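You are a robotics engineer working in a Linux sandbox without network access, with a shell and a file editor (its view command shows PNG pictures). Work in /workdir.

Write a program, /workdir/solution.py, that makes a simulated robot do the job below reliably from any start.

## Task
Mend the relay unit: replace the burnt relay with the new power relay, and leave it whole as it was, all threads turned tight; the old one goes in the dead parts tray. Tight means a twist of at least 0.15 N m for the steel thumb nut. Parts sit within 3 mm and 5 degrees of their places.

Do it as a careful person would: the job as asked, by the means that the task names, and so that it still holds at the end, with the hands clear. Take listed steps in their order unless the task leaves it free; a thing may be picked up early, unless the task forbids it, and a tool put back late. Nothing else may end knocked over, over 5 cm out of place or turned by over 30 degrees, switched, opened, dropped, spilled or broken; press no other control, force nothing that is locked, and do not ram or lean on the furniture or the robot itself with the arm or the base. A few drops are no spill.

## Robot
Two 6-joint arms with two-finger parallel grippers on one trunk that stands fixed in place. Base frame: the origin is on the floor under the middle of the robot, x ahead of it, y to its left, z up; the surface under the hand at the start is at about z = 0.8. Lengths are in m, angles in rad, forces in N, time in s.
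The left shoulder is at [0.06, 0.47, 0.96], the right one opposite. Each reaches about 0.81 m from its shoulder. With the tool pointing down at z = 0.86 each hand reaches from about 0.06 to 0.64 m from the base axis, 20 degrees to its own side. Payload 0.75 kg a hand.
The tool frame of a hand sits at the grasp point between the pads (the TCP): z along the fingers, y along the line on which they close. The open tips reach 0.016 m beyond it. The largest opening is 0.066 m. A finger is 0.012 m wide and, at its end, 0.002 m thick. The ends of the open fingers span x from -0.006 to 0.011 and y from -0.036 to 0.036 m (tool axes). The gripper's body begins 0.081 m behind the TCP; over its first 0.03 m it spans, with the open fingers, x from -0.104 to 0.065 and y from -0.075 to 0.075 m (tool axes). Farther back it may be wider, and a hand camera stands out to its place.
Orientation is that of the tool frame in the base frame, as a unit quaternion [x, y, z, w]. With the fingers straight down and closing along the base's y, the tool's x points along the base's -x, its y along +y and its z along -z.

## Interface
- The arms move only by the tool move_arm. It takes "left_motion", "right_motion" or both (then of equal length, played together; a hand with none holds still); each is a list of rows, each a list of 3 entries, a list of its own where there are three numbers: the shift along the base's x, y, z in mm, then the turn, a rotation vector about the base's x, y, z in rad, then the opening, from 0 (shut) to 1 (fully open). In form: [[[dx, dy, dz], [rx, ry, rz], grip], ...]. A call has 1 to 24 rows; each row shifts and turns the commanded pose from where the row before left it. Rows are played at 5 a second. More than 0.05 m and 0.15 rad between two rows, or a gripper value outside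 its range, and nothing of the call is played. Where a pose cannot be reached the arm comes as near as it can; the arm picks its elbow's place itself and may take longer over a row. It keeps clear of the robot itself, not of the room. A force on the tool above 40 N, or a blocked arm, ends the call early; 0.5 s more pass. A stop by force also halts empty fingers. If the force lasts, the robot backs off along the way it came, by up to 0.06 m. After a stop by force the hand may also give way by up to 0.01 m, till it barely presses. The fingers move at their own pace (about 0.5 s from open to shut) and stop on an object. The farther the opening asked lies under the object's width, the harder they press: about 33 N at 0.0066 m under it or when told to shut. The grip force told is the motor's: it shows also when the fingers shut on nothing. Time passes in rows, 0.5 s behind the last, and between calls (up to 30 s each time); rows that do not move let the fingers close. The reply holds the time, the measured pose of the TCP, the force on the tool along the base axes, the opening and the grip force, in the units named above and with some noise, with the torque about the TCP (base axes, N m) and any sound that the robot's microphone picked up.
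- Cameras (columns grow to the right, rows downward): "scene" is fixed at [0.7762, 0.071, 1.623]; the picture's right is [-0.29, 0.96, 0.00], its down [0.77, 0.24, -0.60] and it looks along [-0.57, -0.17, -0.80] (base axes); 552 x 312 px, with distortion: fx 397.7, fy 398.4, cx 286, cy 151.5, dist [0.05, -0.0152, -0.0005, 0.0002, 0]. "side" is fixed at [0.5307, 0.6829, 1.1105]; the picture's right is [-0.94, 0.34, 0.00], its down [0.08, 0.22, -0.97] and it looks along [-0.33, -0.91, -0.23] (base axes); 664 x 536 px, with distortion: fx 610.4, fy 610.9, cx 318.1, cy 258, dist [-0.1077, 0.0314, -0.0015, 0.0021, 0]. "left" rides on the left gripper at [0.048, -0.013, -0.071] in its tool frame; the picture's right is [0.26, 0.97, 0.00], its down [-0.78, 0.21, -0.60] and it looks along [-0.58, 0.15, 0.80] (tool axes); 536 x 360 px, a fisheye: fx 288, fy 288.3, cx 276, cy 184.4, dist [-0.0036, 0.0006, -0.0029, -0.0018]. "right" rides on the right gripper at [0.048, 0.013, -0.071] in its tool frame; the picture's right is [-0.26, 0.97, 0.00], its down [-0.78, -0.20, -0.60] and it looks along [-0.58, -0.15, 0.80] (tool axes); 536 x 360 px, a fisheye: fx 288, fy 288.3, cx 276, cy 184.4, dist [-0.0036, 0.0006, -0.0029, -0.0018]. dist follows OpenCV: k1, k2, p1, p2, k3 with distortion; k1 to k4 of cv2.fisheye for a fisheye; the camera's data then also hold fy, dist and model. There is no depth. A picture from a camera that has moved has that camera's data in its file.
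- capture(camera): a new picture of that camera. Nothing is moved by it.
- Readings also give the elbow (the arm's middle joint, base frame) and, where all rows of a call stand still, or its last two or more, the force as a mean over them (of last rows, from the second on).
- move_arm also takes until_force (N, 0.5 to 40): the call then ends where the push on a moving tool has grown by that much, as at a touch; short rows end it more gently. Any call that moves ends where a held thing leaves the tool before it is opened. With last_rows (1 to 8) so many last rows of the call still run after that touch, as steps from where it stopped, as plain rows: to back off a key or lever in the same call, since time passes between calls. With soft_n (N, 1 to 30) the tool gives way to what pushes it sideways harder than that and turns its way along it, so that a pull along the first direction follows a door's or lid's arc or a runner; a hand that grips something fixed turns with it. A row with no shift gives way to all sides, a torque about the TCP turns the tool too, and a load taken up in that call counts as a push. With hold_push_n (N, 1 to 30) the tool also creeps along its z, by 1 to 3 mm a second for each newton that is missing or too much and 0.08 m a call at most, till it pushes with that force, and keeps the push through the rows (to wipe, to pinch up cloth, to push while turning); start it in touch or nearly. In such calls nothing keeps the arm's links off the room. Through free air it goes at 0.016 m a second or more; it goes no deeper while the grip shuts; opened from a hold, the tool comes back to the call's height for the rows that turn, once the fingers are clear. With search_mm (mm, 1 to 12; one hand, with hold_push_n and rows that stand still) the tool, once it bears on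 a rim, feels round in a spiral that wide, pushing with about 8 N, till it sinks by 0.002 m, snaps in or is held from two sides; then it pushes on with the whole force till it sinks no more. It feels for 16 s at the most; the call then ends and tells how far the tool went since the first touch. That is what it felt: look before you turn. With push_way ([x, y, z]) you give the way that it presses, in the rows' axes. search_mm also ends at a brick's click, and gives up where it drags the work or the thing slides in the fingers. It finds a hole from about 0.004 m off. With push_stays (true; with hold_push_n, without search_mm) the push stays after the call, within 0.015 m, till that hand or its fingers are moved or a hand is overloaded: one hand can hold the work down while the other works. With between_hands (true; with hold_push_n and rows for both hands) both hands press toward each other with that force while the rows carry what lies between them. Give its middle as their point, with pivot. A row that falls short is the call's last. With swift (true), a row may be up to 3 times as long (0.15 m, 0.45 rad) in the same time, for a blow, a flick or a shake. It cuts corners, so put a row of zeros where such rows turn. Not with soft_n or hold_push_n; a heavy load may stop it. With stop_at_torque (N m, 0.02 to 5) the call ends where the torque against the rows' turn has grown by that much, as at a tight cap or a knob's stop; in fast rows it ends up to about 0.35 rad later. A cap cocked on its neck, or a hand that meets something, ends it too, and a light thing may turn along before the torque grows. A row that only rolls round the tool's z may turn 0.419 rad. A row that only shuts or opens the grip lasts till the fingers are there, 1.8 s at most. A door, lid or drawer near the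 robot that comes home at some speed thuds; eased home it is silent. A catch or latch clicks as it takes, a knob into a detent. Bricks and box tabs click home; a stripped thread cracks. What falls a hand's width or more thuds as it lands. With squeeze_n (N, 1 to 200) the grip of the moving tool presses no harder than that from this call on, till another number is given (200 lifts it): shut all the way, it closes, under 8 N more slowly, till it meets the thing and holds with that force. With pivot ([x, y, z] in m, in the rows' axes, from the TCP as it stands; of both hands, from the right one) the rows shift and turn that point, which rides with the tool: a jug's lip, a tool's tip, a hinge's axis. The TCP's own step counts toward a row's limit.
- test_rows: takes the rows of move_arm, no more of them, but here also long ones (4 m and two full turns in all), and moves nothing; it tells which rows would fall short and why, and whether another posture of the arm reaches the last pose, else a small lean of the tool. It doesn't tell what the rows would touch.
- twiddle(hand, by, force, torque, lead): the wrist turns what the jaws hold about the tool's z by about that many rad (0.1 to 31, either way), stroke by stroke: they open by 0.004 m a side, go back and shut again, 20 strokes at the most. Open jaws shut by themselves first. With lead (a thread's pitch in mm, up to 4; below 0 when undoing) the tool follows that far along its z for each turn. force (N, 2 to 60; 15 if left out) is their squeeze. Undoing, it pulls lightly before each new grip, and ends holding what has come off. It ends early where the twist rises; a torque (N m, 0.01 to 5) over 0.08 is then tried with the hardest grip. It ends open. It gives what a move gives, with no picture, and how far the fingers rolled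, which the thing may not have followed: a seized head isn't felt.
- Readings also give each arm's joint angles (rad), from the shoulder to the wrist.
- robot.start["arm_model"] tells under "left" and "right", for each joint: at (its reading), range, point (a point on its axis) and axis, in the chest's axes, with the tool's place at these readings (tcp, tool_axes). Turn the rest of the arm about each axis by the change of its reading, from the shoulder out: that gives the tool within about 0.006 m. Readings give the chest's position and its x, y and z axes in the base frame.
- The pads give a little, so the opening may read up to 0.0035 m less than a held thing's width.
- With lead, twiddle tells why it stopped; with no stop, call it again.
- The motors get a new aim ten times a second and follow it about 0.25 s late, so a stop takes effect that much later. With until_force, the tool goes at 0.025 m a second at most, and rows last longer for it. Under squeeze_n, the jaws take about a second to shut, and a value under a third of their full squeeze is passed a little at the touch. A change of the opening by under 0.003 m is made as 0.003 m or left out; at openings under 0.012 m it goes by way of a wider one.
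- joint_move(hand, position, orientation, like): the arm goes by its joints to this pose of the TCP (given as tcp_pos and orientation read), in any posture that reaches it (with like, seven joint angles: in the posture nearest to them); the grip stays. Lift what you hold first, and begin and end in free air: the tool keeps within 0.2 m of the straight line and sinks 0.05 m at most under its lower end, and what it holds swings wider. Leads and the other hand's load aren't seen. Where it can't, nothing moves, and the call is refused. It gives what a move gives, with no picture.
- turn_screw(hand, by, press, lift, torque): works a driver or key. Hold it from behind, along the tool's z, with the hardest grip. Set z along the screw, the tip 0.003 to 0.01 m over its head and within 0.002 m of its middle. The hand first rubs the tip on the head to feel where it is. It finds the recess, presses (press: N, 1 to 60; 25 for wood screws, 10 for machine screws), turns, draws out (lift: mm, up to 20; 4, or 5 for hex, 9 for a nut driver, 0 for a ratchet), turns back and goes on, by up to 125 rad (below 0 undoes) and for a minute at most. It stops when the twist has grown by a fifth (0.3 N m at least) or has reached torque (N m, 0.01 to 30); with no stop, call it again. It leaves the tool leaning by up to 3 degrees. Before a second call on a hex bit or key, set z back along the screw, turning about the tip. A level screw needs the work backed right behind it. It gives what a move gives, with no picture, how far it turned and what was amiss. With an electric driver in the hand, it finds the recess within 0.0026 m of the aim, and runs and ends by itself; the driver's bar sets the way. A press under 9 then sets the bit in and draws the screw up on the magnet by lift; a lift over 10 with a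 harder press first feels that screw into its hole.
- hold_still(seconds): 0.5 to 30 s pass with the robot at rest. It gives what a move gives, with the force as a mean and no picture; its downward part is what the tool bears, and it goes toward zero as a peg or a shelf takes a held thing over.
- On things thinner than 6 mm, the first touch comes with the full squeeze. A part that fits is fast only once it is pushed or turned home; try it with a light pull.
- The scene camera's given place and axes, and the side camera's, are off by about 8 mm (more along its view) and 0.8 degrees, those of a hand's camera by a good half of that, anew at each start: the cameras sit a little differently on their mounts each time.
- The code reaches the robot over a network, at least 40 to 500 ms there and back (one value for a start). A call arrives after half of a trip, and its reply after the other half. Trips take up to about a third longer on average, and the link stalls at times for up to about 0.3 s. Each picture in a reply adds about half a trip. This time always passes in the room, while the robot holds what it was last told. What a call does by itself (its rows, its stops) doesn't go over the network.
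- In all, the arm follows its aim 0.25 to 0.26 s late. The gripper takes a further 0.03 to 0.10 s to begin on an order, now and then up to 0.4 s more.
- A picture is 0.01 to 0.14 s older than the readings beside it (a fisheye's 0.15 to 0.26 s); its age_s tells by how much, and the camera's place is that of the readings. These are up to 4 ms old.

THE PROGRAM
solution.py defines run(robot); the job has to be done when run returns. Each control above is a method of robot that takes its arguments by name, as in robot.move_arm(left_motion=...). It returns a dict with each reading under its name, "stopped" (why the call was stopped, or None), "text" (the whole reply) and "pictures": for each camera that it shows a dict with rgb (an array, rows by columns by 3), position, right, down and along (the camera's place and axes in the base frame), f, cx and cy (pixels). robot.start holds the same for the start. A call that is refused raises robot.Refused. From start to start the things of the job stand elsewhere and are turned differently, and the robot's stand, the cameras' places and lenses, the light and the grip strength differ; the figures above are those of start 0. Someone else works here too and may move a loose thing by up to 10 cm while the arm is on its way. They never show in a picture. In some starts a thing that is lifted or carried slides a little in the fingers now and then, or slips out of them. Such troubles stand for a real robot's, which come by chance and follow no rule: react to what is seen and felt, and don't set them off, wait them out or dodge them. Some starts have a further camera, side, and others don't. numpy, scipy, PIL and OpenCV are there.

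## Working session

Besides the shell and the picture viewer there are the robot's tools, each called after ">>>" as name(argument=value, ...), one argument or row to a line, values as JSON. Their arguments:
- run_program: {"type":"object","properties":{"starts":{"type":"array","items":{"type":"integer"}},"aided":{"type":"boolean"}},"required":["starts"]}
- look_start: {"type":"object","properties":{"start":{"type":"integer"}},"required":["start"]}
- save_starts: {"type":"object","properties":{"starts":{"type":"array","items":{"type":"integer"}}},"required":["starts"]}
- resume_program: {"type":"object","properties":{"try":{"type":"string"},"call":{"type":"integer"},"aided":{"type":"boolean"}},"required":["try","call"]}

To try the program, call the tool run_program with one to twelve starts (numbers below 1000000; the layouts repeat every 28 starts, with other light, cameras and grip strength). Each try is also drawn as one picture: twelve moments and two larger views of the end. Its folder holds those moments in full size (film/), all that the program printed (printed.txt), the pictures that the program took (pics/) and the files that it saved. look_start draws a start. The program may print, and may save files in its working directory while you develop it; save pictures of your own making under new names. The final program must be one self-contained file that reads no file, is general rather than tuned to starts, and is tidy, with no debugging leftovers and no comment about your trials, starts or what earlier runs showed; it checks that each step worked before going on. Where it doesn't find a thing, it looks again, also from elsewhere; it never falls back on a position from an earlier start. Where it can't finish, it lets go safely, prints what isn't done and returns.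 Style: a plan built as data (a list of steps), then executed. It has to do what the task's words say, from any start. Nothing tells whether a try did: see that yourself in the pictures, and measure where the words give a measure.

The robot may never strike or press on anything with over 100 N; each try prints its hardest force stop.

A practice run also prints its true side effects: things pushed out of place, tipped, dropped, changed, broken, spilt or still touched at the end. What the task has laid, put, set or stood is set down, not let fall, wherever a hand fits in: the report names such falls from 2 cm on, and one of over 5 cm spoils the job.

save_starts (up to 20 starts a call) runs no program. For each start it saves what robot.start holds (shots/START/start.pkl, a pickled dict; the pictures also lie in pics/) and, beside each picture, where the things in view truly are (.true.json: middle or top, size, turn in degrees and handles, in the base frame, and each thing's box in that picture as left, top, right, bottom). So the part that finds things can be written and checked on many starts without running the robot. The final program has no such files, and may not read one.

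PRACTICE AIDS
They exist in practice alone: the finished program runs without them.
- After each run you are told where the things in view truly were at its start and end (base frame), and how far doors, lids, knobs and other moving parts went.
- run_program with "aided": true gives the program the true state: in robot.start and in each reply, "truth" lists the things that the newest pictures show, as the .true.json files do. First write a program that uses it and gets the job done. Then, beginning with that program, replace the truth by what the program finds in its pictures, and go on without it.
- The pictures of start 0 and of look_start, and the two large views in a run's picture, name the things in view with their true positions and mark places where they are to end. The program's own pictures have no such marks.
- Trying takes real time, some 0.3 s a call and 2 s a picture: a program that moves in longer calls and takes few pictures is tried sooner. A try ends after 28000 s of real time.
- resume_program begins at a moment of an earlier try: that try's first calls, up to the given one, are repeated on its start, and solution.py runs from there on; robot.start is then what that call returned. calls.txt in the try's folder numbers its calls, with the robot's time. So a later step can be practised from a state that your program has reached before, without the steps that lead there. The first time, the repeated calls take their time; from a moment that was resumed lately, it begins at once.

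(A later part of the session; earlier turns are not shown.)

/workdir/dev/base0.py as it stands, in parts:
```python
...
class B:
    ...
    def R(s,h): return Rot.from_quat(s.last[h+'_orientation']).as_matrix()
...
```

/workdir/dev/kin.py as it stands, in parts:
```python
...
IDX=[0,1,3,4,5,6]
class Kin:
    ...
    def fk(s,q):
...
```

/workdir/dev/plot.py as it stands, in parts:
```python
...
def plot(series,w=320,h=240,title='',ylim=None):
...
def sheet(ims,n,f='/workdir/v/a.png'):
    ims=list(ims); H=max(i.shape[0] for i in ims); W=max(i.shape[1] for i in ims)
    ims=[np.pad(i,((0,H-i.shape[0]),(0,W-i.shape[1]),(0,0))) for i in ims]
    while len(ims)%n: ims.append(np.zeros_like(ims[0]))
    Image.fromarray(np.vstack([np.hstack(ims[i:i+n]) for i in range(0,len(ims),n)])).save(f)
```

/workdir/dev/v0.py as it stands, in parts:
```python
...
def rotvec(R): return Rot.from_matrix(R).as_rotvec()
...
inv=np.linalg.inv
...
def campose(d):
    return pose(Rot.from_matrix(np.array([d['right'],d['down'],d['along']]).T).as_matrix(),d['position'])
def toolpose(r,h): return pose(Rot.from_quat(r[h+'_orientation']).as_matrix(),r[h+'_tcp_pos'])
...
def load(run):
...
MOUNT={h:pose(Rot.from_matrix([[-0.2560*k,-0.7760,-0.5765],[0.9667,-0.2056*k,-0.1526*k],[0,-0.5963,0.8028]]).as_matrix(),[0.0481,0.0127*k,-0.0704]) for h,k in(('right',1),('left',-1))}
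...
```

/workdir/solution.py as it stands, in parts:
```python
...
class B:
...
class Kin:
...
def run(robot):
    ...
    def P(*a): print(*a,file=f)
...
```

```bash
cd /workdir; python3 -c "
import sys; sys.path.insert(0,'dev')
import json
t=json.load(open('shots/15/pics/000_scene.true.json'))
print({k:v for k,v in t.items() if k!='things'})
for x in t['things']: print(x)
"; ls pics runs/006_start15 | head -30
```

```text
{'time_s': 0.0}
{'name': 'relay unit', 'centre': [0.322, -0.112, 0.849], 'size': [0.18, 0.12, 0.098], 'yaw': -100.0, 'tilt': 0, 'foot_top_z': [0.8, 0.898], 'box': [279, 157, 380, 247]}
{'name': 'unit cover', 'centre': [0.322, -0.112, 0.864], 'size': [0.18, 0.12, 0.081], 'yaw': -100.0, 'tilt': 0, 'foot_top_z': [0.824, 0.905], 'box': [279, 143, 385, 242]}
{'name': 'power relay', 'centre': [0.36, -0.317, 0.833], 'size': [0.028, 0.024, 0.045], 'yaw': -83.0, 'tilt': 0, 'foot_top_z': [0.811, 0.856], 'box': [420, 210, 440, 233]}
{'name': 'steel thumb nut', 'centre': [0.346, -0.046, 0.892], 'size': [0.024, 0.024, 0.015], 'yaw': -100.0, 'tilt': 0, 'foot_top_z': [0.885, 0.9], 'box': [302, 153, 313, 165]}
{'name': 'steel thumb nut', 'centre': [0.321, -0.183, 0.892], 'size': [0.024, 0.024, 0.015], 'yaw': -100.0, 'tilt': 0, 'foot_top_z': [0.885, 0.9], 'box': [358, 188, 371, 200]}
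{'name': 'dead parts tray', 'top': [0.37, 0.101, 0.804], 'size': [0.12, 0.09], 'yaw': -103.0}
{'name': 'dead parts tray', 'centre': [0.37, 0.101, 0.812], 'size': [0.13, 0.1, 0.024], 'yaw': -103.0, 'tilt': 0, 'foot_top_z': [0.8, 0.824], 'box': [222, 122, 291, 180]}
{'name': 'relay holder', 'centre': [0.358, -0.318, 0.814], 'size': [0.08, 0.08, 0.028], 'yaw': -83.0, 'tilt': 0, 'foot_top_z': [0.8, 0.828], 'box': [402, 204, 452, 254]}
{'name': 'jumper board', 'centre': [0.567, -0.033, 0.811], 'size': [0.039, 0.027, 0.019], 'yaw': -73.0, 'tilt': 0, 'foot_top_z': [0.802, 0.821], 'box': [334, 110, 350, 122]}
{'name': 'edge connector adapter', 'centre': [0.55, -0.099, 0.804], 'size': [0.048, 0.025, 0.006], 'yaw': -95.0, 'tilt': 0, 'foot_top_z': [0.802, 0.807], 'box': [352, 125, 373, 139]}
{'name': 'chip tester power switch', 'centre': [0.567, 0.294, 0.845], 'handles': [[0.567, 0.294, 0.846]], 'moves': 'slides', 'axis': [0.0, -1.0, 0.0], 'now': 0.0, 'shut_open': [0.0, 0.012]}
{'name': 'tin signal modulator', 'centre': [0.578, -0.243, 0.813], 'size': [0.054, 0.051, 0.022], 'yaw': -98.0, 'tilt': 0, 'foot_top_z': [0.802, 0.824], 'box': [410, 129, 440, 155]}
{'name': '20-pin memory chip marked 006', 'centre': [0.554, -0.15, 0.805], 'size': [0.025, 0.008, 0.007], 'yaw': -102.0, 'tilt': 0, 'foot_top_z': [0.802, 0.808], 'box': [378, 134, 388, 142]}
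{'name': 'printer port bracket', 'centre': [0.627, -0.022, 0.813], 'size': [0.12, 0.024, 0.021], 'yaw': -82.0, 'tilt': 2, 'foot_top_z': [0.801, 0.824], 'box': [324, 92, 370, 109]}
{'name': 'clear relay', 'centre': [0.598, -0.108, 0.812], 'size': [0.026, 0.04, 0.021], 'yaw': -83.0, 'tilt': 0, 'foot_top_z': [0.802, 0.823], 'box': [366, 111, 381, 128]}
{'name': '20-pin memory chip marked 005', 'centre': [0.564, -0.151, 0.805], 'size': [0.024, 0.008, 0.007], 'yaw': -112.0, 'tilt': 0, 'foot_top_z': [0.802, 0.808], 'box': [380, 132, 390, 138]}
pics:

runs/006_start15:
calls.txt
film
film.png
j.pkl
pics
printed.txt
solution.py
```

View /workdir/runs/008_start15/pics/000_scene.png

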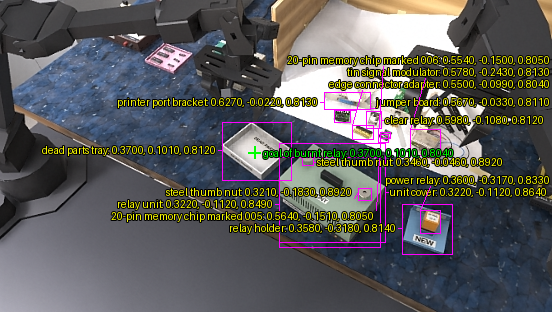

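View /workdir/runs/008_start15/pics/000_right.png

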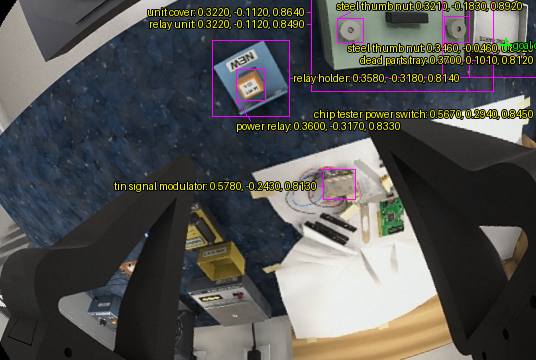

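```bash
cd /workdir; ls runs/007_start9; sed -n '/^def run/,$p' runs/007_start9/solution.py; cat > dev/an8.py <<'E'
import sys; sys.path.insert(0,'dev')
from v0 import *
from kin import *
import pickle
L=pickle.load(open('runs/007_start9/log.pkl','rb')); st=L[0][1]; K=Kin(st,'right')
k=0
for t,r in L[1:]:
    if 'right_tcp_pos' not in r: continue
    k+=1
    if 3<k<34:
        q=np.array(r['right_joint angles'])[IDX]; p,R,J=K.fk(q)
        print(k,r['time'],np.array(r['right_tcp_pos'])*1000,((p-r['right_tcp_pos'])*1000).round(2),q,r['right_orientation'])
print(r['text'])
E
python3 dev/an8.py
```

```text
calls.txt
film
film.png
o.txt
pics
printed.txt
solution.py
def run(robot):
    b=B(robot); h='right'; K=Kin(robot.start,h); f=open('o.txt','w')
    def P(*a): print(*a,file=f)
    b.go('left',[0.3,0.33,1.08],DOWN)
    b.go(h,[0.33,-0.3,1.0],DOWN)
    r=robot.test_rows(right_motion=[[[0,0,0],[0,0,0],1]]); P(r)
    r=robot.test_rows(right_motion=[[[200,200,0],[0,0,0],1],[[100,100,0],[0,0,0],1]]); P(r)
    def rel(tag,p0,R0): P(tag,((b.pos(h)-p0)*1000).round(1),(Rot.from_matrix(b.R(h)@R0.T).as_rotvec()*1000).round(0),b.last['right_force'],b.last['right_joint angles'])
    def mv(rows): b.rec(robot.move_arm(right_motion=rows))
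    mv([[[10,0,0],[0,0,0.1],1]])
    p0,R0=b.pos(h),b.R(h); mv([[[0.3,0,0],[0,0,0.003],1]]*24); rel('24 rows .3mm 3mrad',p0,R0)
    p0,R0=b.pos(h),b.R(h); mv([[[0.04,0,0],[0,0,0.0004],1]]*24);mv([[[0.04,0,0],[0,0,0.0004],1]]*24);mv([[[0.04,0,0],[0,0,0.0004],1]]*24); rel('72 rows .04mm .4mrad',p0,R0)
    p0,R0=b.pos(h),b.R(h)
    for i in range(24): mv([[[0.3,0,0],[0,0,0.0],1]]); rel('x %.1f'%(0.3*i+0.3),p0,R0)
    p0,R0=b.pos(h),b.R(h)
    for i in range(20): mv([[[0.,0,0],[0,0,0.002],1]]); rel('rz %d'%(2*i+2),p0,R0)
    p0,R0=b.pos(h),b.R(h)
    for i in range(20): mv([[[0.,0,0],[0,0.002,0],1]]); rel('ry %d'%(2*i+2),p0,R0)
    f.close()Traceback (most recent call last):
  File "/workdir/dev/an8.py", line 5, in <module>
    L=pickle.load(open('runs/007_start9/log.pkl','rb')); st=L[0][1]; K=Kin(st,'right')
                  ~~~~^^^^^^^^^^^^^^^^^^^^^^^^^^^^^^^^
FileNotFoundError: [Errno 2] No such file or directory: 'runs/007_start9/log.pkl'
```

```bash
cd /workdir; cut -c1-130 runs/007_start9/o.txt | sed -n 3,50p; cat > dev/an8.py <<'E'
import sys; sys.path.insert(0,'dev')
from v0 import *
from kin import *
import pickle
L=pickle.load(open('runs/005_start1/log.pkl','rb')); st=L[0][1]; K=Kin(st,'right')
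last=None; E=[]
for t,r in L[1:]:
    if 'right_tcp_pos' in r: last=r; continue
    if 'right' not in r['pictures']: continue
    q=np.array(last['right_joint angles'])[IDX]; p,R,J=K.fk(q); Tc=campose(r['pictures']['right'])@inv(MOUNT['right'])
    E.append(np.r_[(p-last['right_tcp_pos'])*1000,(Tc[:3,3]-last['right_tcp_pos'])*1000,(Tc[:3,3]-p)*1000,rotvec(Tc[:3,:3]@R.T)*1000,rotvec(Tc[:3,:3]@toolpose(last,'right')[:3,:3].T)*1000])
print(np.array(E).round(1)); print(np.std(E,0).round(2)); print(last['text']); print({k:v for k,v in r['pictures'].popitem()[1].items() if k!='rgb'})
E
python3 dev/an8.py
```

```text
24 rows .3mm 3mrad [ 6.7 -0.9  0.2] [ 8. -1. 78.] [-4.3, -1.7, -1.9] [0.538, -0.073, 0.0, 1.862, 0.005, 1.356, 0.361]
72 rows .04mm .4mrad [1.9 0.1 0.8] [ 2. -4. 22.] [-4.2, -1.9, -1.1] [0.536, -0.072, 0.0, 1.857, 0.005, 1.354, 0.34]
x 0.3 [0.  0.3 0.4] [ 0. -2. -0.] [-1.7, 0.2, -0.2] [0.536, -0.072, 0.0, 1.857, 0.005, 1.354, 0.34]
x 0.6 [-0.1  0.2  0.4] [0. 0. 0.] [-2.6, 0.1, -1.6] [0.536, -0.072, 0.0, 1.857, 0.005, 1.354, 0.339]
x 0.9 [0.  0.2 0.5] [0. 0. 0.] [-3.0, -1.0, -1.8] [0.536, -0.072, 0.0, 1.857, 0.005, 1.354, 0.337]
x 1.2 [0.1 0.2 0.5] [0. 0. 0.] [-2.6, -0.3, -1.1] [0.536, -0.072, 0.0, 1.857, 0.005, 1.354, 0.337]
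x 1.5 [0.1 0.2 0.6] [0. 0. 0.] [-1.9, -1.2, -0.7] [0.536, -0.072, 0.0, 1.857, 0.005, 1.354, 0.337]
x 1.8 [0.2 0.2 0.4] [-2. -0. -0.] [-4.1, -1.8, -0.6] [0.534, -0.072, 0.0, 1.857, 0.005, 1.356, 0.337]
x 2.1 [0.3 0.2 0.4] [-2. -0. -0.] [-2.9, -2.3, -1.0] [0.534, -0.072, 0.0, 1.857, 0.005, 1.356, 0.337]
x 2.4 [0.4 0.2 0.5] [0. 0. 0.] [-2.9, -1.3, 0.1] [0.534, -0.07, 0.0, 1.855, 0.005, 1.356, 0.337]
x 2.7 [ 0.8  0.1 -0.1] [-2.  2.  4.] [-4.6, -1.1, -1.6] [0.534, -0.068, 0.0, 1.855, 0.005, 1.356, 0.335]
x 3.0 [0.9 0.1 0. ] [-2.  2.  4.] [-4.6, -1.6, -1.3] [0.534, -0.068, 0.0, 1.855, 0.005, 1.356, 0.335]
x 3.3 [ 1.1  0.  -0.1] [-2.  2.  4.] [-5.3, -1.3, -1.7] [0.534, -0.068, 0.0, 1.855, 0.005, 1.356, 0.335]
x 3.6 [1.2 0.  0. ] [-2. -0.  4.] [-5.5, -1.4, -1.8] [0.534, -0.068, 0.0, 1.855, 0.003, 1.356, 0.335]
x 3.9 [ 1.3 -0.1  0.1] [-2. -0.  4.] [-4.0, -1.6, -1.0] [0.534, -0.068, 0.0, 1.854, 0.003, 1.356, 0.335]
x 4.2 [ 2.   0.4 -0.3] [-2.  2.  4.] [-6.9, -2.0, -1.4] [0.532, -0.065, 0.0, 1.85, 0.003, 1.356, 0.335]
x 4.5 [ 2.2  0.4 -0.2] [-2.  2.  4.] [-5.9, -1.7, -1.1] [0.532, -0.065, 0.0, 1.85, 0.003, 1.356, 0.335]
x 4.8 [ 2.3  0.4 -0.1] [-2. -0.  4.] [-5.3, -1.0, -2.4] [0.532, -0.063, 0.0, 1.85, 0.003, 1.356, 0.335]
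x 5.1 [ 2.5  0.4 -0.3] [-2.  2.  4.] [-4.9, -1.2, -1.6] [0.532, -0.063, 0.0, 1.85, 0.003, 1.356, 0.333]
x 5.4 [2.6 0.1 0. ] [-2.  2.  4.] [-7.1, -1.8, -2.6] [0.532, -0.063, 0.0, 1.848, 0.003, 1.358, 0.333]
x 5.7 [2.8 0.1 0.1] [-2.  2.  4.] [-5.2, -2.0, -1.3] [0.532, -0.063, 0.0, 1.847, 0.003, 1.358, 0.333]
x 6.0 [ 3.7  0.6 -0.5] [-4.  4.  2.] [-6.0, -1.9, -1.6] [0.531, -0.059, 0.0, 1.845, 0.003, 1.358, 0.333]
x 6.3 [4.2 0.9 0.1] [-4.  4.  2.] [-4.7, -1.2, -1.6] [0.531, -0.056, 0.0, 1.84, 0.003, 1.361, 0.332]
x 6.6 [4.3 0.9 0.2] [-4.  4.  2.] [-4.3, -0.9, -0.6] [0.531, -0.056, 0.0, 1.84, 0.003, 1.361, 0.332]
x 6.9 [4.4 0.9 0.1] [-4.  4.  2.] [-5.4, -1.8, -2.0] [0.531, -0.056, 0.0, 1.84, 0.003, 1.361, 0.332]
x 7.2 [4.6 0.9 0.2] [-4.  4.  2.] [-4.4, -1.6, -1.3] [0.531, -0.054, 0.0, 1.838, 0.003, 1.361, 0.332]
rz 2 [ 0.1 -0.1 -0.1] [0. 0. 0.] [-4.7, -1.9, -1.0] [0.531, -0.054, 0.0, 1.838, 0.003, 1.361, 0.332]
rz 4 [ 0.3 -0.3  0.1] [0. 0. 0.] [-4.6, -1.7, -0.6] [0.531, -0.054, 0.0, 1.838, 0.003, 1.361, 0.332]
rz 6 [ 0.5 -0.4 -0.4] [-0.  2. 10.] [-4.3, -1.4, -1.8] [0.529, -0.052, 0.0, 1.838, 0.003, 1.361, 0.321]
rz 8 [ 0.6 -0.4 -0.3] [-0.  2. 10.] [-5.7, -1.9, -1.2] [0.529, -0.052, 0.0, 1.838, 0.003, 1.361, 0.321]
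rz 10 [ 0.8 -0.4 -0.2] [-0.  2. 10.] [-5.6, -1.4, -2.3] [0.529, -0.052, 0.0, 1.836, 0.003, 1.361, 0.321]
rz 12 [ 1.  -0.1 -0.4] [ 0. -0. 10.] [-4.3, -1.6, -1.1] [0.529, -0.052, 0.0, 1.836, 0.003, 1.361, 0.321]
rz 14 [ 1.1 -0.1 -0.3] [ 0. -0. 10.] [-1.7, -0.1, 0.5] [0.529, -0.052, 0.0, 1.836, 0.003, 1.361, 0.321]
rz 16 [ 1.1 -0.2 -0.3] [ 0. -0. 16.] [-2.4, -1.0, -1.3] [0.529, -0.052, 0.0, 1.836, 0.003, 1.361, 0.314]
rz 18 [ 1.2 -0.2 -0.3] [ 0. -0. 16.] [-2.6, -0.5, -0.3] [0.529, -0.052, 0.0, 1.836, 0.003, 1.361, 0.314]
rz 20 [ 1.4 -0.7  0.1] [ 2.  0. 18.] [-2.8, -1.6, -1.2] [0.527, -0.052, 0.0, 1.836, 0.003, 1.361, 0.311]
rz 22 [ 1.5 -0.7  0.1] [ 2.  0. 18.] [-4.2, 0.3, -0.6] [0.527, -0.052, 0.0, 1.834, 0.003, 1.361, 0.311]
rz 24 [ 1.6 -0.7  0.2] [ 2.  0. 26.] [-2.3, -0.9, -0.4] [0.527, -0.052, 0.0, 1.834, 0.003, 1.361, 0.302]
rz 26 [ 1.7 -0.8  0.2] [ 2.  0. 26.] [-2.4, -0.8, -0.6] [0.525, -0.052, 0.0, 1.834, 0.003, 1.361, 0.302]
rz 28 [ 1.7 -0.8  0.2] [ 2.  0. 26.] [-1.4, -0.6, 0.3] [0.525, -0.052, 0.0, 1.834, 0.003, 1.361, 0.302]
rz 30 [ 2.1 -0.8 -0.3] [ 2.  0. 26.] [-3.8, -0.9, -0.4] [0.525, -0.051, 0.0, 1.834, 0.003, 1.361, 0.302]
rz 32 [ 2.1 -0.8 -0.2] [ 2.  0. 26.] [-4.1, -2.2, -1.8] [0.525, -0.051, 0.0, 1.834, 0.003, 1.361, 0.302]
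rz 34 [ 2.3 -0.8 -0.3] [ 2. -2. 32.] [-0.9, -0.1, -0.9] [0.525, -0.051, 0.0, 1.834, 0.003, 1.36, 0.297]
rz 36 [ 2.3 -0.8 -0.2] [ 2. -2. 32.] [-1.0, -0.4, 0.3] [0.525, -0.051, 0.0, 1.834, 0.003, 1.36, 0.297]
rz 38 [ 2.4 -0.8 -0.2] [ 2. -2. 32.] [-1.6, -0.3, -0.3] [0.525, -0.051, 0.0, 1.834, 0.003, 1.36, 0.297]
rz 40 [ 2.4 -0.8 -0.2] [ 2. -2. 32.] [-0.7, -0.5, 0.1] [0.525, -0.051, 0.0, 1.834, 0.003, 1.36, 0.297]
ry 2 [0. 0. 0.] [0. 0. 0.] [-1.3, -0.9, -0.8] [0.525, -0.051, 0.0, 1.834, 0.003, 1.36, 0.297]
ry 4 [-0.7  0.2  0. ] [1. 6. 8.] [-3.0, -0.6, -0.3] [0.524, -0.051, 0.0, 1.834, 0.009, 1.363, 0.284]
[[ 0.9 -0.   0.7  0.4 -0.5  0.4 -0.5 -0.4 -0.4  0.1  2.5  1.8  0.   0.9  1.1]
 [-0.   0.2  0.2  0.4 -0.4  0.2  0.5 -0.6  0.1  2.1  1.1  0.1  2.4 -1.3  0.5]
 [ 0.   0.1  0.2  0.4 -0.3  0.2  0.4 -0.4 -0.   1.  -0.9  1.7  0.  -0.2  0.2]
 [ 0.2 -0.1 -0.2  0.4 -0.2  0.1  0.2 -0.1  0.3  2.3 -0.7  0.5  1.6 -0.5  0.9]
 [ 0.2  0.3  0.7  0.5 -0.6  0.3  0.4 -0.8 -0.3  0.8  0.6  1.2  0.8  0.6  0.3]
 [ 0.2  0.2 -0.   0.5 -0.6  0.2  0.3 -0.8  0.3  1.2  0.4  0.3  1.5 -1.5 -0.6]
 [ 0.3  0.1 -0.2  0.6 -0.5  0.2  0.2 -0.6  0.3  1.1 -1.   0.9  1.  -0.1 -0.1]
 [ 0.1  0.1  0.1  0.4 -0.2  0.7  0.3 -0.3  0.6  1.8  0.6  0.   2.1  1.4  0.7]
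 [ 0.9  0.3  0.9  0.5 -0.3  0.5 -0.4 -0.6 -0.4 -0.8  1.8  0.5 -0.1  0.4  1.4]
 [ 0.3  0.1 -0.4  0.5 -0.6 -0.1  0.3 -0.7  0.4  1.8 -0.2  0.4  0.6 -1.   0.5]
 [-0.2  0.3 -0.3  0.4 -0.9  0.1  0.6 -1.1  0.4  1.6 -0.5 -0.3  0.5  1.6 -0. ]
 [ 0.3  0.1  0.3  0.7 -0.7  0.1  0.4 -0.7 -0.3  0.8  0.   0.4  1.2  0.9  0.5]
 [ 0.5  0.2  0.7  0.7 -0.3  0.4  0.3 -0.5 -0.3  0.   0.8  0.3  1.8  0.3  0.8]
 [ 0.4  0.1 -0.2  1.  -0.2  0.3  0.6 -0.3  0.5  2.2 -0.2  0.2 -0.3  0.   1. ]
 [ 0.2  0.1  0.1  0.1 -0.8  0.1 -0.1 -0.9  0.   0.9  0.1 -0.1  0.1  1.   1.5]
 [ 0.2  0.2  0.5  0.2 -0.3 -0.   0.  -0.5 -0.5  0.1  0.5  1.8  1.3  0.5  1.7]
 [ 0.4  0.3  0.5  0.4 -0.1  0.2 -0.1 -0.4 -0.3  1.   1.2  0.9  1.7 -0.3  1.3]
 [ 0.3 -0.4 -0.3  0.5 -0.7  0.4  0.2 -0.3  0.6  1.9 -0.6  2.3  0.3 -1.3  2.1]
 [ 0.2  0.8 -0.9  0.5 -0.5  0.1  0.3 -1.2  1.   1.4  0.2 -0.2  1.9 -1.1  0.4]]
[0.26 0.22 0.46 0.18 0.21 0.18 0.29 0.29 0.42 0.82 0.9  0.74 0.81 0.93 0.64]
time: 102.6
left_tcp_pos: [0.4133, 0.053, 1.0614]
left_orientation: [0.423, 0.897, -0.079, 0.098]
left_force: [-9.9, 10.3, -5.4]
left_mean force: [-9.99, 10.43, -5.88]
left_wrist_torque: [-0.03, -0.06, 0.16]
left_gripper_width: 0.0657
left_grip_force: 0.0
left_joint angles: [0.841, 0.545, 0.0, 0.796, 0.07, 1.559, -0.031]
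left_elbow: [0.1971, 0.3159, 1.1861]
right_tcp_pos: [0.3283, -0.3316, 1.0806]
right_orientation: [0.01, 0.996, -0.064, 0.066]
right_force: [0.4, 1.0, -0.1]
right_mean force: [0.97, 1.16, -0.17]
right_wrist_torque: [0.03, 0.02, -0.02]
right_gripper_width: 0.066
right_grip_force: 0.1
right_joint angles: [0.595, -0.218, 0.0, 1.752, -0.18, 1.573, 0.611]
right_elbow: [0.054, -0.474, 1.2659]
left joints allow a turn about the tool's z of: [2.967, -2.967]
chest position: [0.0003, 0.0001, 0.9601]
chest axes: [[1.0, 0.0, 0.0], [0.0, 1.0, 0.0], [0.0, 0.0, 1.0]]
{'position': array([0.3657, 0.0971, 1.1178]), 'right': array([ 0.5888,  0.7993, -0.12  ]), 'down': array([ 0.5779, -0.3125,  0.7539]), 'along': array([ 0.5651, -0.5133, -0.6459]), 'f': 288.0, 'cx': 276.0, 'cy': 184.4, 'fy': 288.3, 'dist': array([-0.0036,  0.0006, -0.0029, -0.0018]), 'model': 'fisheye', 'age_s': 0.232}
```

```bash
cd /workdir; sed -n '/^def run/,$p' runs/006_start15/solution.py; cat > dev/an9.py <<'E'
import sys; sys.path.insert(0,'dev')
from v0 import *
from kin import *
import pickle
J=pickle.load(open('runs/006_start15/j.pkl','rb'))
print(type(J),len(J)); print(J[0] if isinstance(J,list) else J.keys())
E
python3 dev/an9.py | cut -c1-900; cat dev/plot.py
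```

```text
def run(robot):
    b=B(robot); h='right'; K=Kin(robot.start,h); out=[]
    b.go('left',[0.3,0.33,1.08],DOWN)
    def q(): return K.ik(b.pos(h),b.R(h),np.array(b.last[h+'_joint angles'])[IDX])
    for P in ([0.3,-0.3,1.0],[0.40,-0.08,0.96],[0.33,-0.5,0.88]):
        b.go(h,[P[0],P[1],1.02],DOWN); b.go(h,P,DOWN); qc=K.ik(b.cp[h],b.cR[h],q())
        for i in range(4):
            out.append((qc.copy(),q(),b.last)); b.rec(robot.hold_still(seconds=0.5))
        for d in [1]*10+[-1]*20+[1]*14+[0]*4:
            qc=qc+d*0.003*np.array([1,1,-1,1,1,1]); p,R,_=K.fk(qc); b.go(h,p,R); out.append((qc.copy(),q(),b.last))
        for i in range(4):
            b.rec(robot.hold_still(seconds=4)); out.append((qc.copy(),q(),b.last))
        b.go(h,[P[0],P[1],1.02],DOWN)
    pickle.dump(out,open('j.pkl','wb'))
<class 'list'> 168
(array([ 0.6158, -0.1901,  1.9829,  0.0004,  1.3494,  0.615 ]), array([ 0.6123, -0.2007,  1.9792,  0.0024,  1.3525,  0.609 ]), {'stopped': None, 'text': "time: 4.9\nleft_tcp_pos: [0.3002, 0.3276, 1.0836]\nleft_orientation: [-0.001, 1.0, -0.008, -0.001]\nleft_force: [4.8, -2.5, 3.1]\nleft_wrist_torque: [0.01, -0.05, 0.1]\nleft_gripper_width: 0.0659\nleft_grip_force: 0.0\nleft_joint angles: [0.524, -0.267, 0.0, 1.777, 0.016, 1.625, 0.525]\nleft_elbow: [0.0409, 0.481, 1.2649]\nright_tcp_pos: [0.3003, -0.3006, 1.0042]\nright_orientation: [-0.001, 1.0, 0.004, 0.004]\nright_force: [0.1, 0.9, 3.6]\nright_wrist_torque: [0.03, 0.06, -0.02]\nright_gripper_width: 0.0659\nright_grip_force: 0.0\nright_joint angles: [0.613, -0.202, 0.0, 1.981, 0.002, 1.353, 0.611]\nright_elbow: [0.058, -0.471, 1.266]\nright joints allow a turn about the tool's z of: [2.443, -3.665]\nchest position: [-0.0002, -0.0001, 
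import numpy as np,cv2
from PIL import Image
def plot(series,w=320,h=240,title='',ylim=None):
    im=np.full((h,w,3),255,np.uint8); X=np.concatenate([s[0] for s in series]); Y=np.concatenate([s[1] for s in series])
    x0,x1,y0,y1=X.min(),X.max(),Y.min(),Y.max()
    if ylim: y0,y1=ylim
    f=lambda x,y:(int(25+(x-x0)/(x1-x0+1e-9)*(w-35)),int(h-15-(y-y0)/(y1-y0+1e-9)*(h-35)))
    st=10**np.floor(np.log10(y1-y0+1e-9)); st=st/2 if (y1-y0)/st<3 else st
    for y in np.arange(np.ceil(y0/st)*st,y1+1e-9,st):
        cv2.line(im,f(x0,y),f(x1,y),(120,)*3 if abs(y)<1e-9 else (220,)*3); cv2.putText(im,'%g'%round(y,4),(0,f(x0,y)[1]),0,0.35,(0,0,0))
    for s,c in zip(series,[(220,0,0),(0,150,0),(0,0,220),(200,120,0),(150,0,150),(0,150,150)]*5):
        cv2.polylines(im,[np.array([f(x,y) for x,y in zip(*s)])],False,c,1,cv2.LINE_AA)
    cv2.putText(im,title+' x:%g..%g'%(round(x0,3),round(x1,3)),(30,12),0,0.4,(0,0,0)); return im
def sheet(ims,n,f='/workdir/v/a.png'):
    ims=list(ims); H=max(i.shape[0] for i in ims); W=max(i.shape[1] for i in ims)
    ims=[np.pad(i,((0,H-i.shape[0]),(0,W-i.shape[1]),(0,0))) for i in ims]
    while len(ims)%n: ims.append(np.zeros_like(ims[0]))
    Image.fromarray(np.vstack([np.hstack(ims[i:i+n]) for i in range(0,len(ims),n)])).save(f)
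```

```bash
cd /workdir; cat > dev/an9.py <<'E'
import sys; sys.path.insert(0,'dev')
from v0 import *
from kin import *
from plot import *
import pickle
ims=[]
for run in('006_start15','006_start44'):
  D=pickle.load(open(f'runs/{run}/j.pkl','rb')); K=Kin(pickle.load(open('shots/15/start.pkl','rb')),'right')
  S=[[] for _ in range(6)]
  for b in range(3):
    d=D[56*b:56*b+56]; lag=np.array([a-q for a,q,r in d]); tau=np.array([K.fk(q)[2].T@np.r_[r['right_force'],r['right_wrist_torque']] for a,q,r in d])
    o=[]
    for j in range(6):
        A=np.c_[tau[:,j],np.ones(len(d))]; c=np.linalg.lstsq(A,lag[:,j]*1000,rcond=None)[0]; o.append('%.1f %.1f (%.1f) t[%.2f %.2f]'%(c[0],c[1],(A@c-lag[:,j]*1000).std(),*np.percentile(tau[:,j],[12,88]))); S[j].append((tau[:,j],lag[:,j]*1000))
    print(run,b,' | '.join(o))
  ims+=[plot(s,title='j%d lag vs tau'%j,w=260) for j,s in enumerate(S)]
sheet(ims,6)
E
python3 dev/an9.py
```

```text
006_start15 0 -12.0 0.6 (3.4) t[-0.32 0.24] | 11.1 8.9 (6.5) t[-0.44 0.59] | -4.6 -8.2 (3.5) t[-2.38 2.44] | -10.2 -0.6 (1.7) t[-0.33 0.30] | 2.6 0.1 (3.4) t[-1.34 1.19] | -37.2 2.1 (4.4) t[-0.09 0.09]
006_start15 1 -5.5 -0.7 (3.1) t[-0.44 0.28] | 8.1 -3.0 (8.5) t[-0.76 1.29] | -1.8 -23.9 (5.9) t[-3.50 3.51] | -13.2 4.1 (2.6) t[-0.22 0.15] | 0.0 11.8 (4.1) t[-2.83 2.49] | -45.3 -1.3 (2.1) t[-0.10 0.08]
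006_start15 2 -11.5 11.9 (2.8) t[-0.24 0.22] | 5.9 17.5 (6.8) t[-0.34 0.51] | -3.9 -11.6 (3.0) t[-2.17 2.23] | -12.7 -15.4 (2.7) t[-0.30 0.24] | 0.6 -8.4 (3.4) t[-1.29 1.09] | -23.4 22.8 (3.8) t[-0.11 0.09]
006_start44 0 -9.9 -2.1 (2.8) t[-0.28 0.21] | 9.9 6.6 (5.4) t[-0.28 0.53] | -3.5 -0.1 (2.9) t[-2.11 2.21] | -13.8 3.9 (2.7) t[-0.29 0.28] | 2.0 -4.7 (2.8) t[-1.12 1.06] | -37.6 -4.4 (3.9) t[-0.13 0.11]
006_start44 1 -4.4 -2.5 (3.2) t[-0.42 0.23] | 10.3 -8.1 (8.3) t[-0.73 1.21] | -2.5 -11.4 (4.9) t[-3.16 2.93] | -12.4 9.2 (3.2) t[-0.22 0.18] | 1.0 4.9 (4.1) t[-2.53 2.21] | -42.3 -6.0 (3.7) t[-0.12 0.11]
006_start44 2 -9.2 7.9 (3.0) t[-0.23 0.18] | 6.5 21.1 (7.2) t[-0.22 0.53] | -4.5 -8.7 (2.8) t[-1.80 2.27] | -15.8 -13.6 (2.8) t[-0.31 0.31] | 1.8 -9.7 (3.7) t[-1.05 1.12] | -13.0 13.8 (4.7) t[-0.14 0.15]
```

View /workdir/v/a.png

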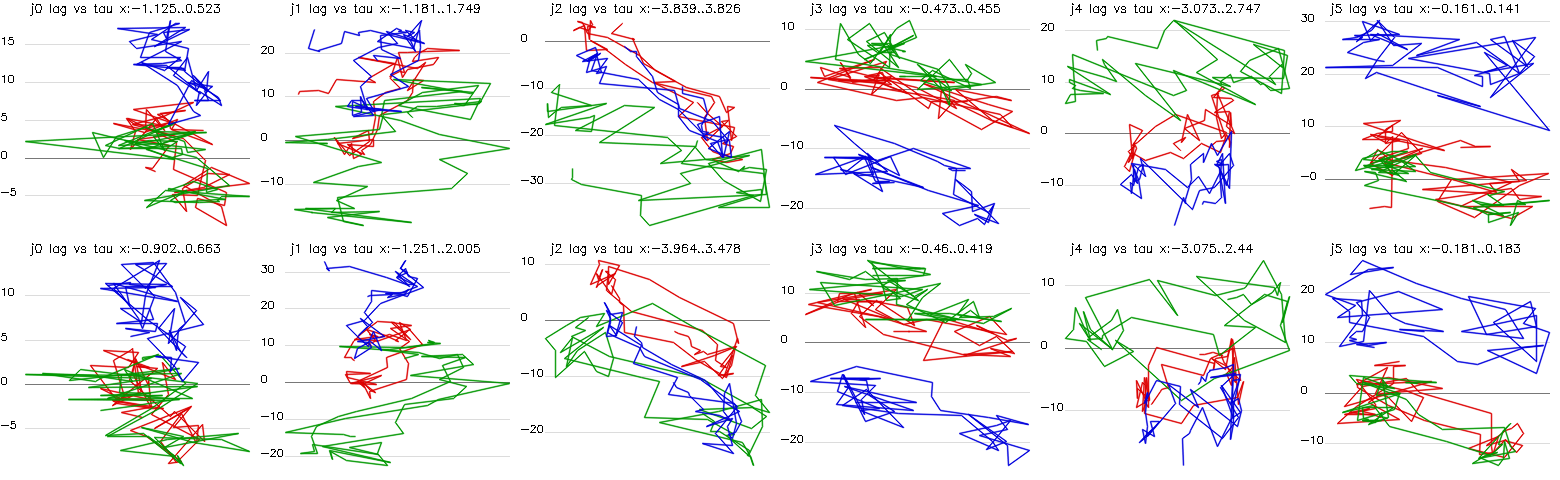

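```bash
cd /workdir; cat > dev/an9.py <<'E'
import sys; sys.path.insert(0,'dev')
from v0 import *
from kin import *
from plot import *
import pickle
ims=[]
for run in('006_start15','006_start44'):
  D=pickle.load(open(f'runs/{run}/j.pkl','rb')); K=Kin(pickle.load(open('shots/15/start.pkl','rb')),'right')
  S=[[] for _ in range(6)]
  for b in range(3):
    d=D[56*b:56*b+56]; lag=np.array([a-q for a,q,r in d]); tau=[]
    for a,q,r in d:
        p,R,J=K.fk(q); w=p-R[:,2]*0.2; F=np.array(r['right_force']); T=np.array(r['right_wrist_torque'])
        tau.append([np.cross(J[3:,j],w-K.P[j])@F for j in range(3)]+[J[3:,j]@T for j in(3,4,5)])
    tau=np.array(tau); o=[]
    for j in range(6):
        A=np.c_[tau[:,j],np.ones(len(d))]; c=np.linalg.lstsq(A,lag[:,j]*1000,rcond=None)[0]; o.append('%.1f %.1f (%.1f) t[%.2f %.2f]'%(c[0],c[1],(A@c-lag[:,j]*1000).std(),*np.percentile(tau[:,j],[12,88]))); S[j].append((tau[:,j],lag[:,j]*1000))
    print(run,b,' | '.join(o))
    if b==1 and run[-1]=='5': print(np.c_[lag*1000,[np.r_[r['right_force'],np.array(r['right_wrist_torque'])*100] for a,q,r in d]].round(0)[::2].astype(int))
E
python3 dev/an9.py
```

```text
006_start15 0 -9.9 0.5 (3.3) t[-0.40 0.32] | -9.1 9.9 (4.2) t[-0.75 1.08] | -9.3 -7.9 (3.1) t[-1.08 1.29] | -34.0 -0.2 (2.2) t[-0.06 0.07] | -33.8 0.1 (3.4) t[-0.09 0.09] | -37.1 2.1 (4.4) t[-0.09 0.09]
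006_start15 1 -6.2 -1.0 (2.9) t[-0.50 0.29] | -7.1 1.7 (4.1) t[-1.23 2.14] | -6.0 -23.2 (6.5) t[-0.69 0.99] | -50.0 4.6 (2.2) t[-0.06 0.06] | 15.3 11.7 (4.0) t[-0.08 0.10] | -45.3 -1.3 (2.1) t[-0.10 0.08]
[[  4  -1 -27   2  16   4   8   8   1  -3   2   8]
 [  3   0 -29   2  18   5   7   8   2  -6   8   5]
 [  2   2 -33   5  16   4   4   1  -1   7  -4  11]
 [  2   9 -39   5  22   5   2   1   0 -10   1   4]
 [  1  12 -32  12  11   1  -7  -8  -1 -12   5   5]
 [  4  11 -32   4  13   3  -8 -11  -2   6 -11   7]
 [  0  13 -35  11  15   1  -8 -12  -3   3  -9   7]
 [  0   6 -26   2  11   1  -2  -2   0  -4   6   2]
 [ -6   1 -21   0  14  -2   4   5   2  -3   6  -8]
 [ -6  -6 -14   1   7  -3   2   4   0   8  -1  -6]
 [ -5 -11 -19   4  13  -5   6   8   0   5   1  -5]
 [ -4 -16 -16   0  11  -4   6   8   0   8   4 -10]
 [ -4 -19 -13   0   8  -6   6   7  -1  11  -1 -10]
 [ -6 -16 -13   3  10  -7  10  11   1  -1   8  -6]
 [ -5 -16 -15   2   9  -7   9  12   1  -2  10  -6]
 [ -4 -16 -14   2   8  -4   7   8   0   6   3 -14]
 [ -4 -19 -11  -3   6  -4  10  12   0  -6  10  -4]
 [ -1 -13 -18   3  15  -4  10  11   1  -1   7   1]
 [  2  -8 -23   7   8   0   0  -1  -2   1  -5   9]
 [  3  -2 -24   6   6   1  -6  -8  -4   2 -12  11]
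 [  5   5 -30   4  14   2  -2  -3   0  -5   1   7]
 [  1  10 -32  11  16   2  -8 -11  -3   5  -6  11]
 [  2   8 -26   8  12   3  -4  -6   0  -6   3   8]
 [  3  13 -34   5  16   5  -8 -10  -3   0 -10   9]
 [  2   8 -27   7   8   2  -7  -9  -2   2  -8   8]
 [  2   8 -27   6  10   3  -7  -8  -3   3 -10   7]
 [  1   8 -25   8  10   2  -4  -6  -2   5  -5   4]
 [  0   6 -22   6  10   3  -3  -4  -1  -1  -5   8]]
006_start15 2 -9.6 11.7 (2.5) t[-0.34 0.29] | -8.4 17.3 (2.6) t[-0.78 1.08] | -8.3 -11.7 (2.7) t[-0.96 1.15] | -35.8 -15.7 (2.7) t[-0.11 0.09] | -4.3 -8.3 (3.5) t[-0.08 0.09] | -23.4 22.8 (3.8) t[-0.11 0.09]
006_start44 0 -8.4 -2.3 (2.6) t[-0.35 0.32] | -7.1 8.0 (3.1) t[-0.72 1.07] | -7.0 0.0 (3.5) t[-0.87 1.14] | -44.4 4.3 (2.6) t[-0.10 0.08] | -9.5 -4.4 (3.3) t[-0.08 0.11] | -37.5 -4.4 (3.9) t[-0.13 0.11]
006_start44 1 -5.3 -2.7 (2.9) t[-0.51 0.28] | -8.3 -1.5 (3.3) t[-1.24 2.05] | -9.6 -10.0 (5.4) t[-0.69 0.92] | -40.7 9.9 (3.0) t[-0.07 0.08] | -18.9 4.9 (4.2) t[-0.09 0.11] | -42.2 -6.0 (3.7) t[-0.12 0.11]
006_start44 2 -6.9 7.7 (2.9) t[-0.34 0.31] | -10.4 21.9 (3.4) t[-0.64 0.96] | -9.0 -8.5 (2.9) t[-0.79 1.17] | -40.2 -13.8 (2.9) t[-0.12 0.12] | -11.9 -9.2 (3.9) t[-0.08 0.11] | -13.0 13.8 (4.7) t[-0.14 0.15]
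```

```bash
cd /workdir; mkdir -p src; cat > src/a_geom.py <<'E'
"""Mends the relay unit: nuts off, cover off, relays swapped, cover on, nuts tight."""
import cv2
import numpy as np
from scipy.ndimage import map_coordinates
from scipy.optimize import least_squares
from scipy.spatial.transform import Rotation

MM = 0.001
BENCH = 0.8
HANDS = ("right", "left")
UP = np.array([0.0, 0.0, 1.0])
DOWN = np.diag([-1.0, 1.0, -1.0])
inv = np.linalg.inv
norm = np.linalg.norm


class Trouble(Exception):
    """A step did not work."""


# ---------------------------------------------------------------- geometry

def rot(vector):
    return Rotation.from_rotvec(vector).as_matrix()


def rotvec(R):
    return Rotation.from_matrix(R).as_rotvec()


def spin(angle):
    return rot(UP * angle)


def pose(R=np.eye(3), p=(0, 0, 0)):
    T = np.eye(4)
    T[:3, :3], T[:3, 3] = R, p
    return T


def shift(x=0.0, y=0.0, z=0.0):
    return pose(p=(x, y, z))


def apply(T, points):
    return np.asarray(points, float) @ T[:3, :3].T + T[:3, 3]


def unit(v):
    return v / (norm(v, axis=-1, keepdims=True) + 1e-12)


def wrap(angle, period=2 * np.pi):
    return (angle + period / 2) % period - period / 2


def heading(T):
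    return np.arctan2(T[1, 0], T[0, 0])


def gap(A, B):
    """Shift and turn, in base axes, that lead from pose A to pose B."""
    return np.r_[B[:3, 3] - A[:3, 3], rotvec(B[:3, :3] @ A[:3, :3].T)]


def moved(T, step):
    return pose(rot(step[3:]) @ T[:3, :3], T[:3, 3] + step[:3])

E
cat > src/c_arm.py <<'E'

# ---------------------------------------------------------------- arms

class Arm:
    """One arm, moved by true poses: joint offsets and friction are made up for."""

    JOINTS = [0, 1, 3, 4, 5, 6]
    SLACK = np.array([4.5, 0.0, 9.0, 4.0, 3.5, 4.5]) * 1e-3

    def __init__(self, link, hand):
        self.link, self.hand = link, hand
        start = link.reply
        model = start["arm_model"][hand]
        chest = np.array(start["chest position"])
        self.zero = np.array(model["at"])[self.JOINTS]
        self.points = np.array(model["point"])[self.JOINTS] + chest
        self.axes = unit(np.array(model["axis"])[self.JOINTS])
        self.limits = np.array(model["range"])[self.JOINTS]
        self.home = pose(rot(rotvec(np.array(model["tool_axes"]).T)), model["tcp"] + chest)
        self.shoulder = self.points[1]
        self.offsets = np.zeros(6)
        self.lag = np.zeros(6)
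        self.grip = 1.0
        self.read_mount = inv(self.read_pose()) @ camera_pose(start["pictures"][hand])
        self.mount = self.read_mount.copy()

    def read(self, name):
        return np.array(self.link.reply[self.hand + "_" + name])

    def read_pose(self):
        return pose(Rotation.from_quat(self.read("orientation")).as_matrix(), self.read("tcp_pos"))

    @property
    def width(self):
        return float(self.read("gripper_width"))

    def chain(self, q):
        """Tool pose and Jacobian at these joint angles."""
        T, points, axes = np.eye(4), np.zeros((6, 3)), np.zeros((6, 3))
        for j, R in enumerate(rot(self.axes * (q - self.zero)[:, None])):
            points[j], axes[j] = apply(T, self.points[j]), T[:3, :3] @ self.axes[j]
            T = T @ pose(R, self.points[j] - R @ self.points[j])
        T = T @ self.home
        return T, np.c_[np.cross(axes, T[:3, 3] - points), axes].T

    def solve(self, T, q):
        """Joint angles near q for a tool pose, and what they fall short by."""
        for _ in range(40):
            now, J = self.chain(q)
            error = gap(now, T)
            if np.abs(error).max() < 1e-5:
                break
            step = np.linalg.solve(J.T @ J + 1e-5 * np.eye(6), J.T @ error)
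            q = q + step * min(1.0, 0.4 / np.abs(step).max())
        return q, np.abs(error).max()

    def joints(self, read_pose=None):
        seed = self.read("joint angles")[self.JOINTS]
        return self.solve(self.read_pose() if read_pose is None else read_pose, seed)[0]

    @property
    def tool(self):
        return self.chain(self.joints() + self.offsets)[0]

    def slack(self, T):
        """Half the dead band of each joint; the shoulder's grows with its load."""
        slack = self.SLACK.copy()
        slack[1] = 0.0015 + 0.024 * norm((T[:3, 3] - self.shoulder)[:2])
        return slack

    def follow(self, goal, step=0.025, relax=True, **options):
        """Moves once along the straight line to a true pose."""
        q0 = self.joints()
        start = self.chain(q0 + self.offsets)[0]
        way = gap(start, goal)
        count = int(max(norm(way[:3]) / step, norm(way[3:]) / 0.11)) + 1
        shares = np.arange(1, count + 1) / count
        if count > 1:
            shares = np.r_[shares[:-1], 1 - 0.4 / count, 1 - 0.12 / count, 1]
        q, lag, aims = q0, self.lag, [q0 + self.lag]
        for share in shares:
            T = moved(start, way * share)
            last, q = q, self.solve(T, q + self.offsets)[0] - self.offsets
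            lag = np.clip(lag + 10 * (q - last), -self.slack(T), self.slack(T))
            aims.append(q + lag)
        if relax:
            aims += [q + lag, q + lag, q + 0.3 * lag]
        poses = [self.chain(aim)[0] for aim in aims]
        reply = self.play([gap(a, b) for a, b in zip(poses, poses[1:])], **options)
        slack = self.slack(goal)
        if relax:
            self.lag = np.clip(q + lag - self.joints(), -slack, slack) - 0.7 * lag
        else:
            self.lag = np.clip(q + lag - self.joints(), -slack, slack)
        return reply

    def play(self, steps, **options):
        rows = []
        for step in steps:
            parts = int(max(norm(step[:3]) / 0.048, norm(step[3:]) / 0.145)) + 1
            step = np.asarray(step, float) / parts
            rows += [[(step[:3] / MM).tolist(), step[3:].tolist(), float(self.grip)]] * parts
        for first in range(0, len(rows), 24):
            motion = {self.hand + "_motion": rows[first:first + 24]}
            reply = self.link.call("move_arm", **motion, **options)
            if reply["stopped"]:
                break
        return reply


class Link:
    """The line to the robot; it keeps the newest readings."""

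    def __init__(self, robot):
        self.robot, self.reply = robot, robot.start

    def call(self, control, **arguments):
        self.reply = getattr(self.robot, control)(**arguments)
        return self.reply

E
cat > dev/e1.py <<'E'
def camera_pose(d):
    return pose(rot(rotvec(np.array([d['right'],d['down'],d['along']]).T)),d['position'])
def run(robot):
    import pickle,os
    print(os.path.exists('/workdir/dev/kin.py'),os.getcwd())
    L=Link(robot); A=Arm(L,'right'); B=Arm(L,'left'); rng=np.random.default_rng(0); out=[]
    B.follow(pose(DOWN,[0.3,0.33,1.08]))
    for P in ([0.33,-0.3,1.0],[0.40,-0.06,0.96]):
        A.follow(pose(DOWN,[P[0],P[1],1.02]))
        for k in range(9):
            s=[0.03,0.004,0.0015][k%3]
            G=moved(pose(DOWN,P) if k%3==0 else G,np.r_[rng.normal(size=3)*s*[1,1,0.3],rng.normal(size=3)*s*3])
            for i in range(4):
                q0=A.joints(); l0=A.lag.copy(); A.follow(G); out.append((k,i,gap(G,A.tool),q0,l0,A.solve(G,q0)[0],A.joints(),A.lag.copy(),L.reply))
    pickle.dump(out,open('o.pkl','wb'))
E
cat src/a_geom.py src/c_arm.py dev/e1.py > solution.py
```

```text
(no output)
```

>>> run_program(
  starts=[15],
  aided=true,
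)

```text
start 15: the program ran to its end; ended at 118 s after 75 calls; force stops 0; side effects: none; picture: runs/009_start15/film.png
truly, at the start (base frame, m): relay unit middle [0.322, -0.112, 0.849], turned -100.0 degrees; unit cover middle [0.322, -0.112, 0.864], turned -100.0 degrees; power relay middle [0.36, -0.317, 0.833], turned -83.0 degrees; steel thumb nut middle [0.346, -0.046, 0.892], turned -100.0 degrees; steel thumb nut middle [0.321, -0.183, 0.892], turned -100.0 degrees; dead parts tray top [0.37, 0.101, 0.804], turned -103.0 degrees; dead parts tray middle [0.37, 0.101, 0.812], turned -103.0 degrees; relay holder middle [0.358, -0.318, 0.814], turned -83.0 degrees; jumper board middle [0.567, -0.033, 0.811], turned -73.0 degrees; edge connector adapter middle [0.55, -0.099, 0.804], turned -95.0 degrees; chip tester power switch middle [0.567, 0.294, 0.845], slid to 0.0 (shut 0.0, open 0.012); tin signal modulator middle [0.578, -0.243, 0.813], turned -98.0 degrees; 20-pin memory chip marked 006 middle [0.554, -0.15, 0.805], turned -102.0 degrees; printer port bracket middle [0.627, -0.022, 0.813], turned -82.0 degrees; clear relay middle [0.598, -0.108, 0.812], turned -83.0 degrees; 20-pin memory chip marked 005 middle [0.564, -0.151, 0.805], turned -112.0 degrees
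truly, at the end (base frame, m): relay unit middle [0.322, -0.112, 0.849], turned -100.0 degrees; unit cover middle [0.322, -0.112, 0.864], turned -100.0 degrees; power relay middle [0.36, -0.317, 0.833], turned -83.0 degrees; steel thumb nut middle [0.346, -0.046, 0.892], turned -100.0 degrees; steel thumb nut middle [0.321, -0.183, 0.892], turned -100.0 degrees; dead parts tray top [0.37, 0.101, 0.804], turned -103.0 degrees; dead parts tray middle [0.37, 0.101, 0.812], turned -103.0 degrees; jumper board middle [0.567, -0.033, 0.811], turned -73.0 degrees; edge connector adapter middle [0.55, -0.099, 0.804], turned -95.0 degrees; 20-pin memory chip marked 006 middle [0.554, -0.15, 0.805], turned -102.0 degrees; 20-pin memory chip marked 005 middle [0.564, -0.151, 0.805], turned -112.0 degrees; clear relay middle [0.598, -0.108, 0.812], turned -83.0 degrees; 16-pin memory chip middle [0.578, -0.154, 0.805], turned -98.0 degrees; printer port bracket middle [0.627, -0.022, 0.813], turned -82.0 degrees; slot cover middle [0.597, -0.178, 0.805], turned -59.0 degrees; nylon plug middle [0.618, -0.155, 0.808], turned -66.0 degrees
truly, parts that move: chip tester power switch slides from 0 (shut) to 12 (open) mm: 0 at the start, 0 to 0 on the way, 0 at the end; chip tester test key slides from 0 (shut) to 2 (open) mm: -0 at the start, -0 to -0 on the way, -0 at the end; test socket lid turns from 0 (shut) to 105 (open) degrees: -0 at the start, -0 to -0 on the way, -0 at the end; cell contact slider slides from 0 (shut) to 7 (open) mm: 0 at the start, 0 to 0 on the way, 0 at the end
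True /workdir/runs/009_start15
```

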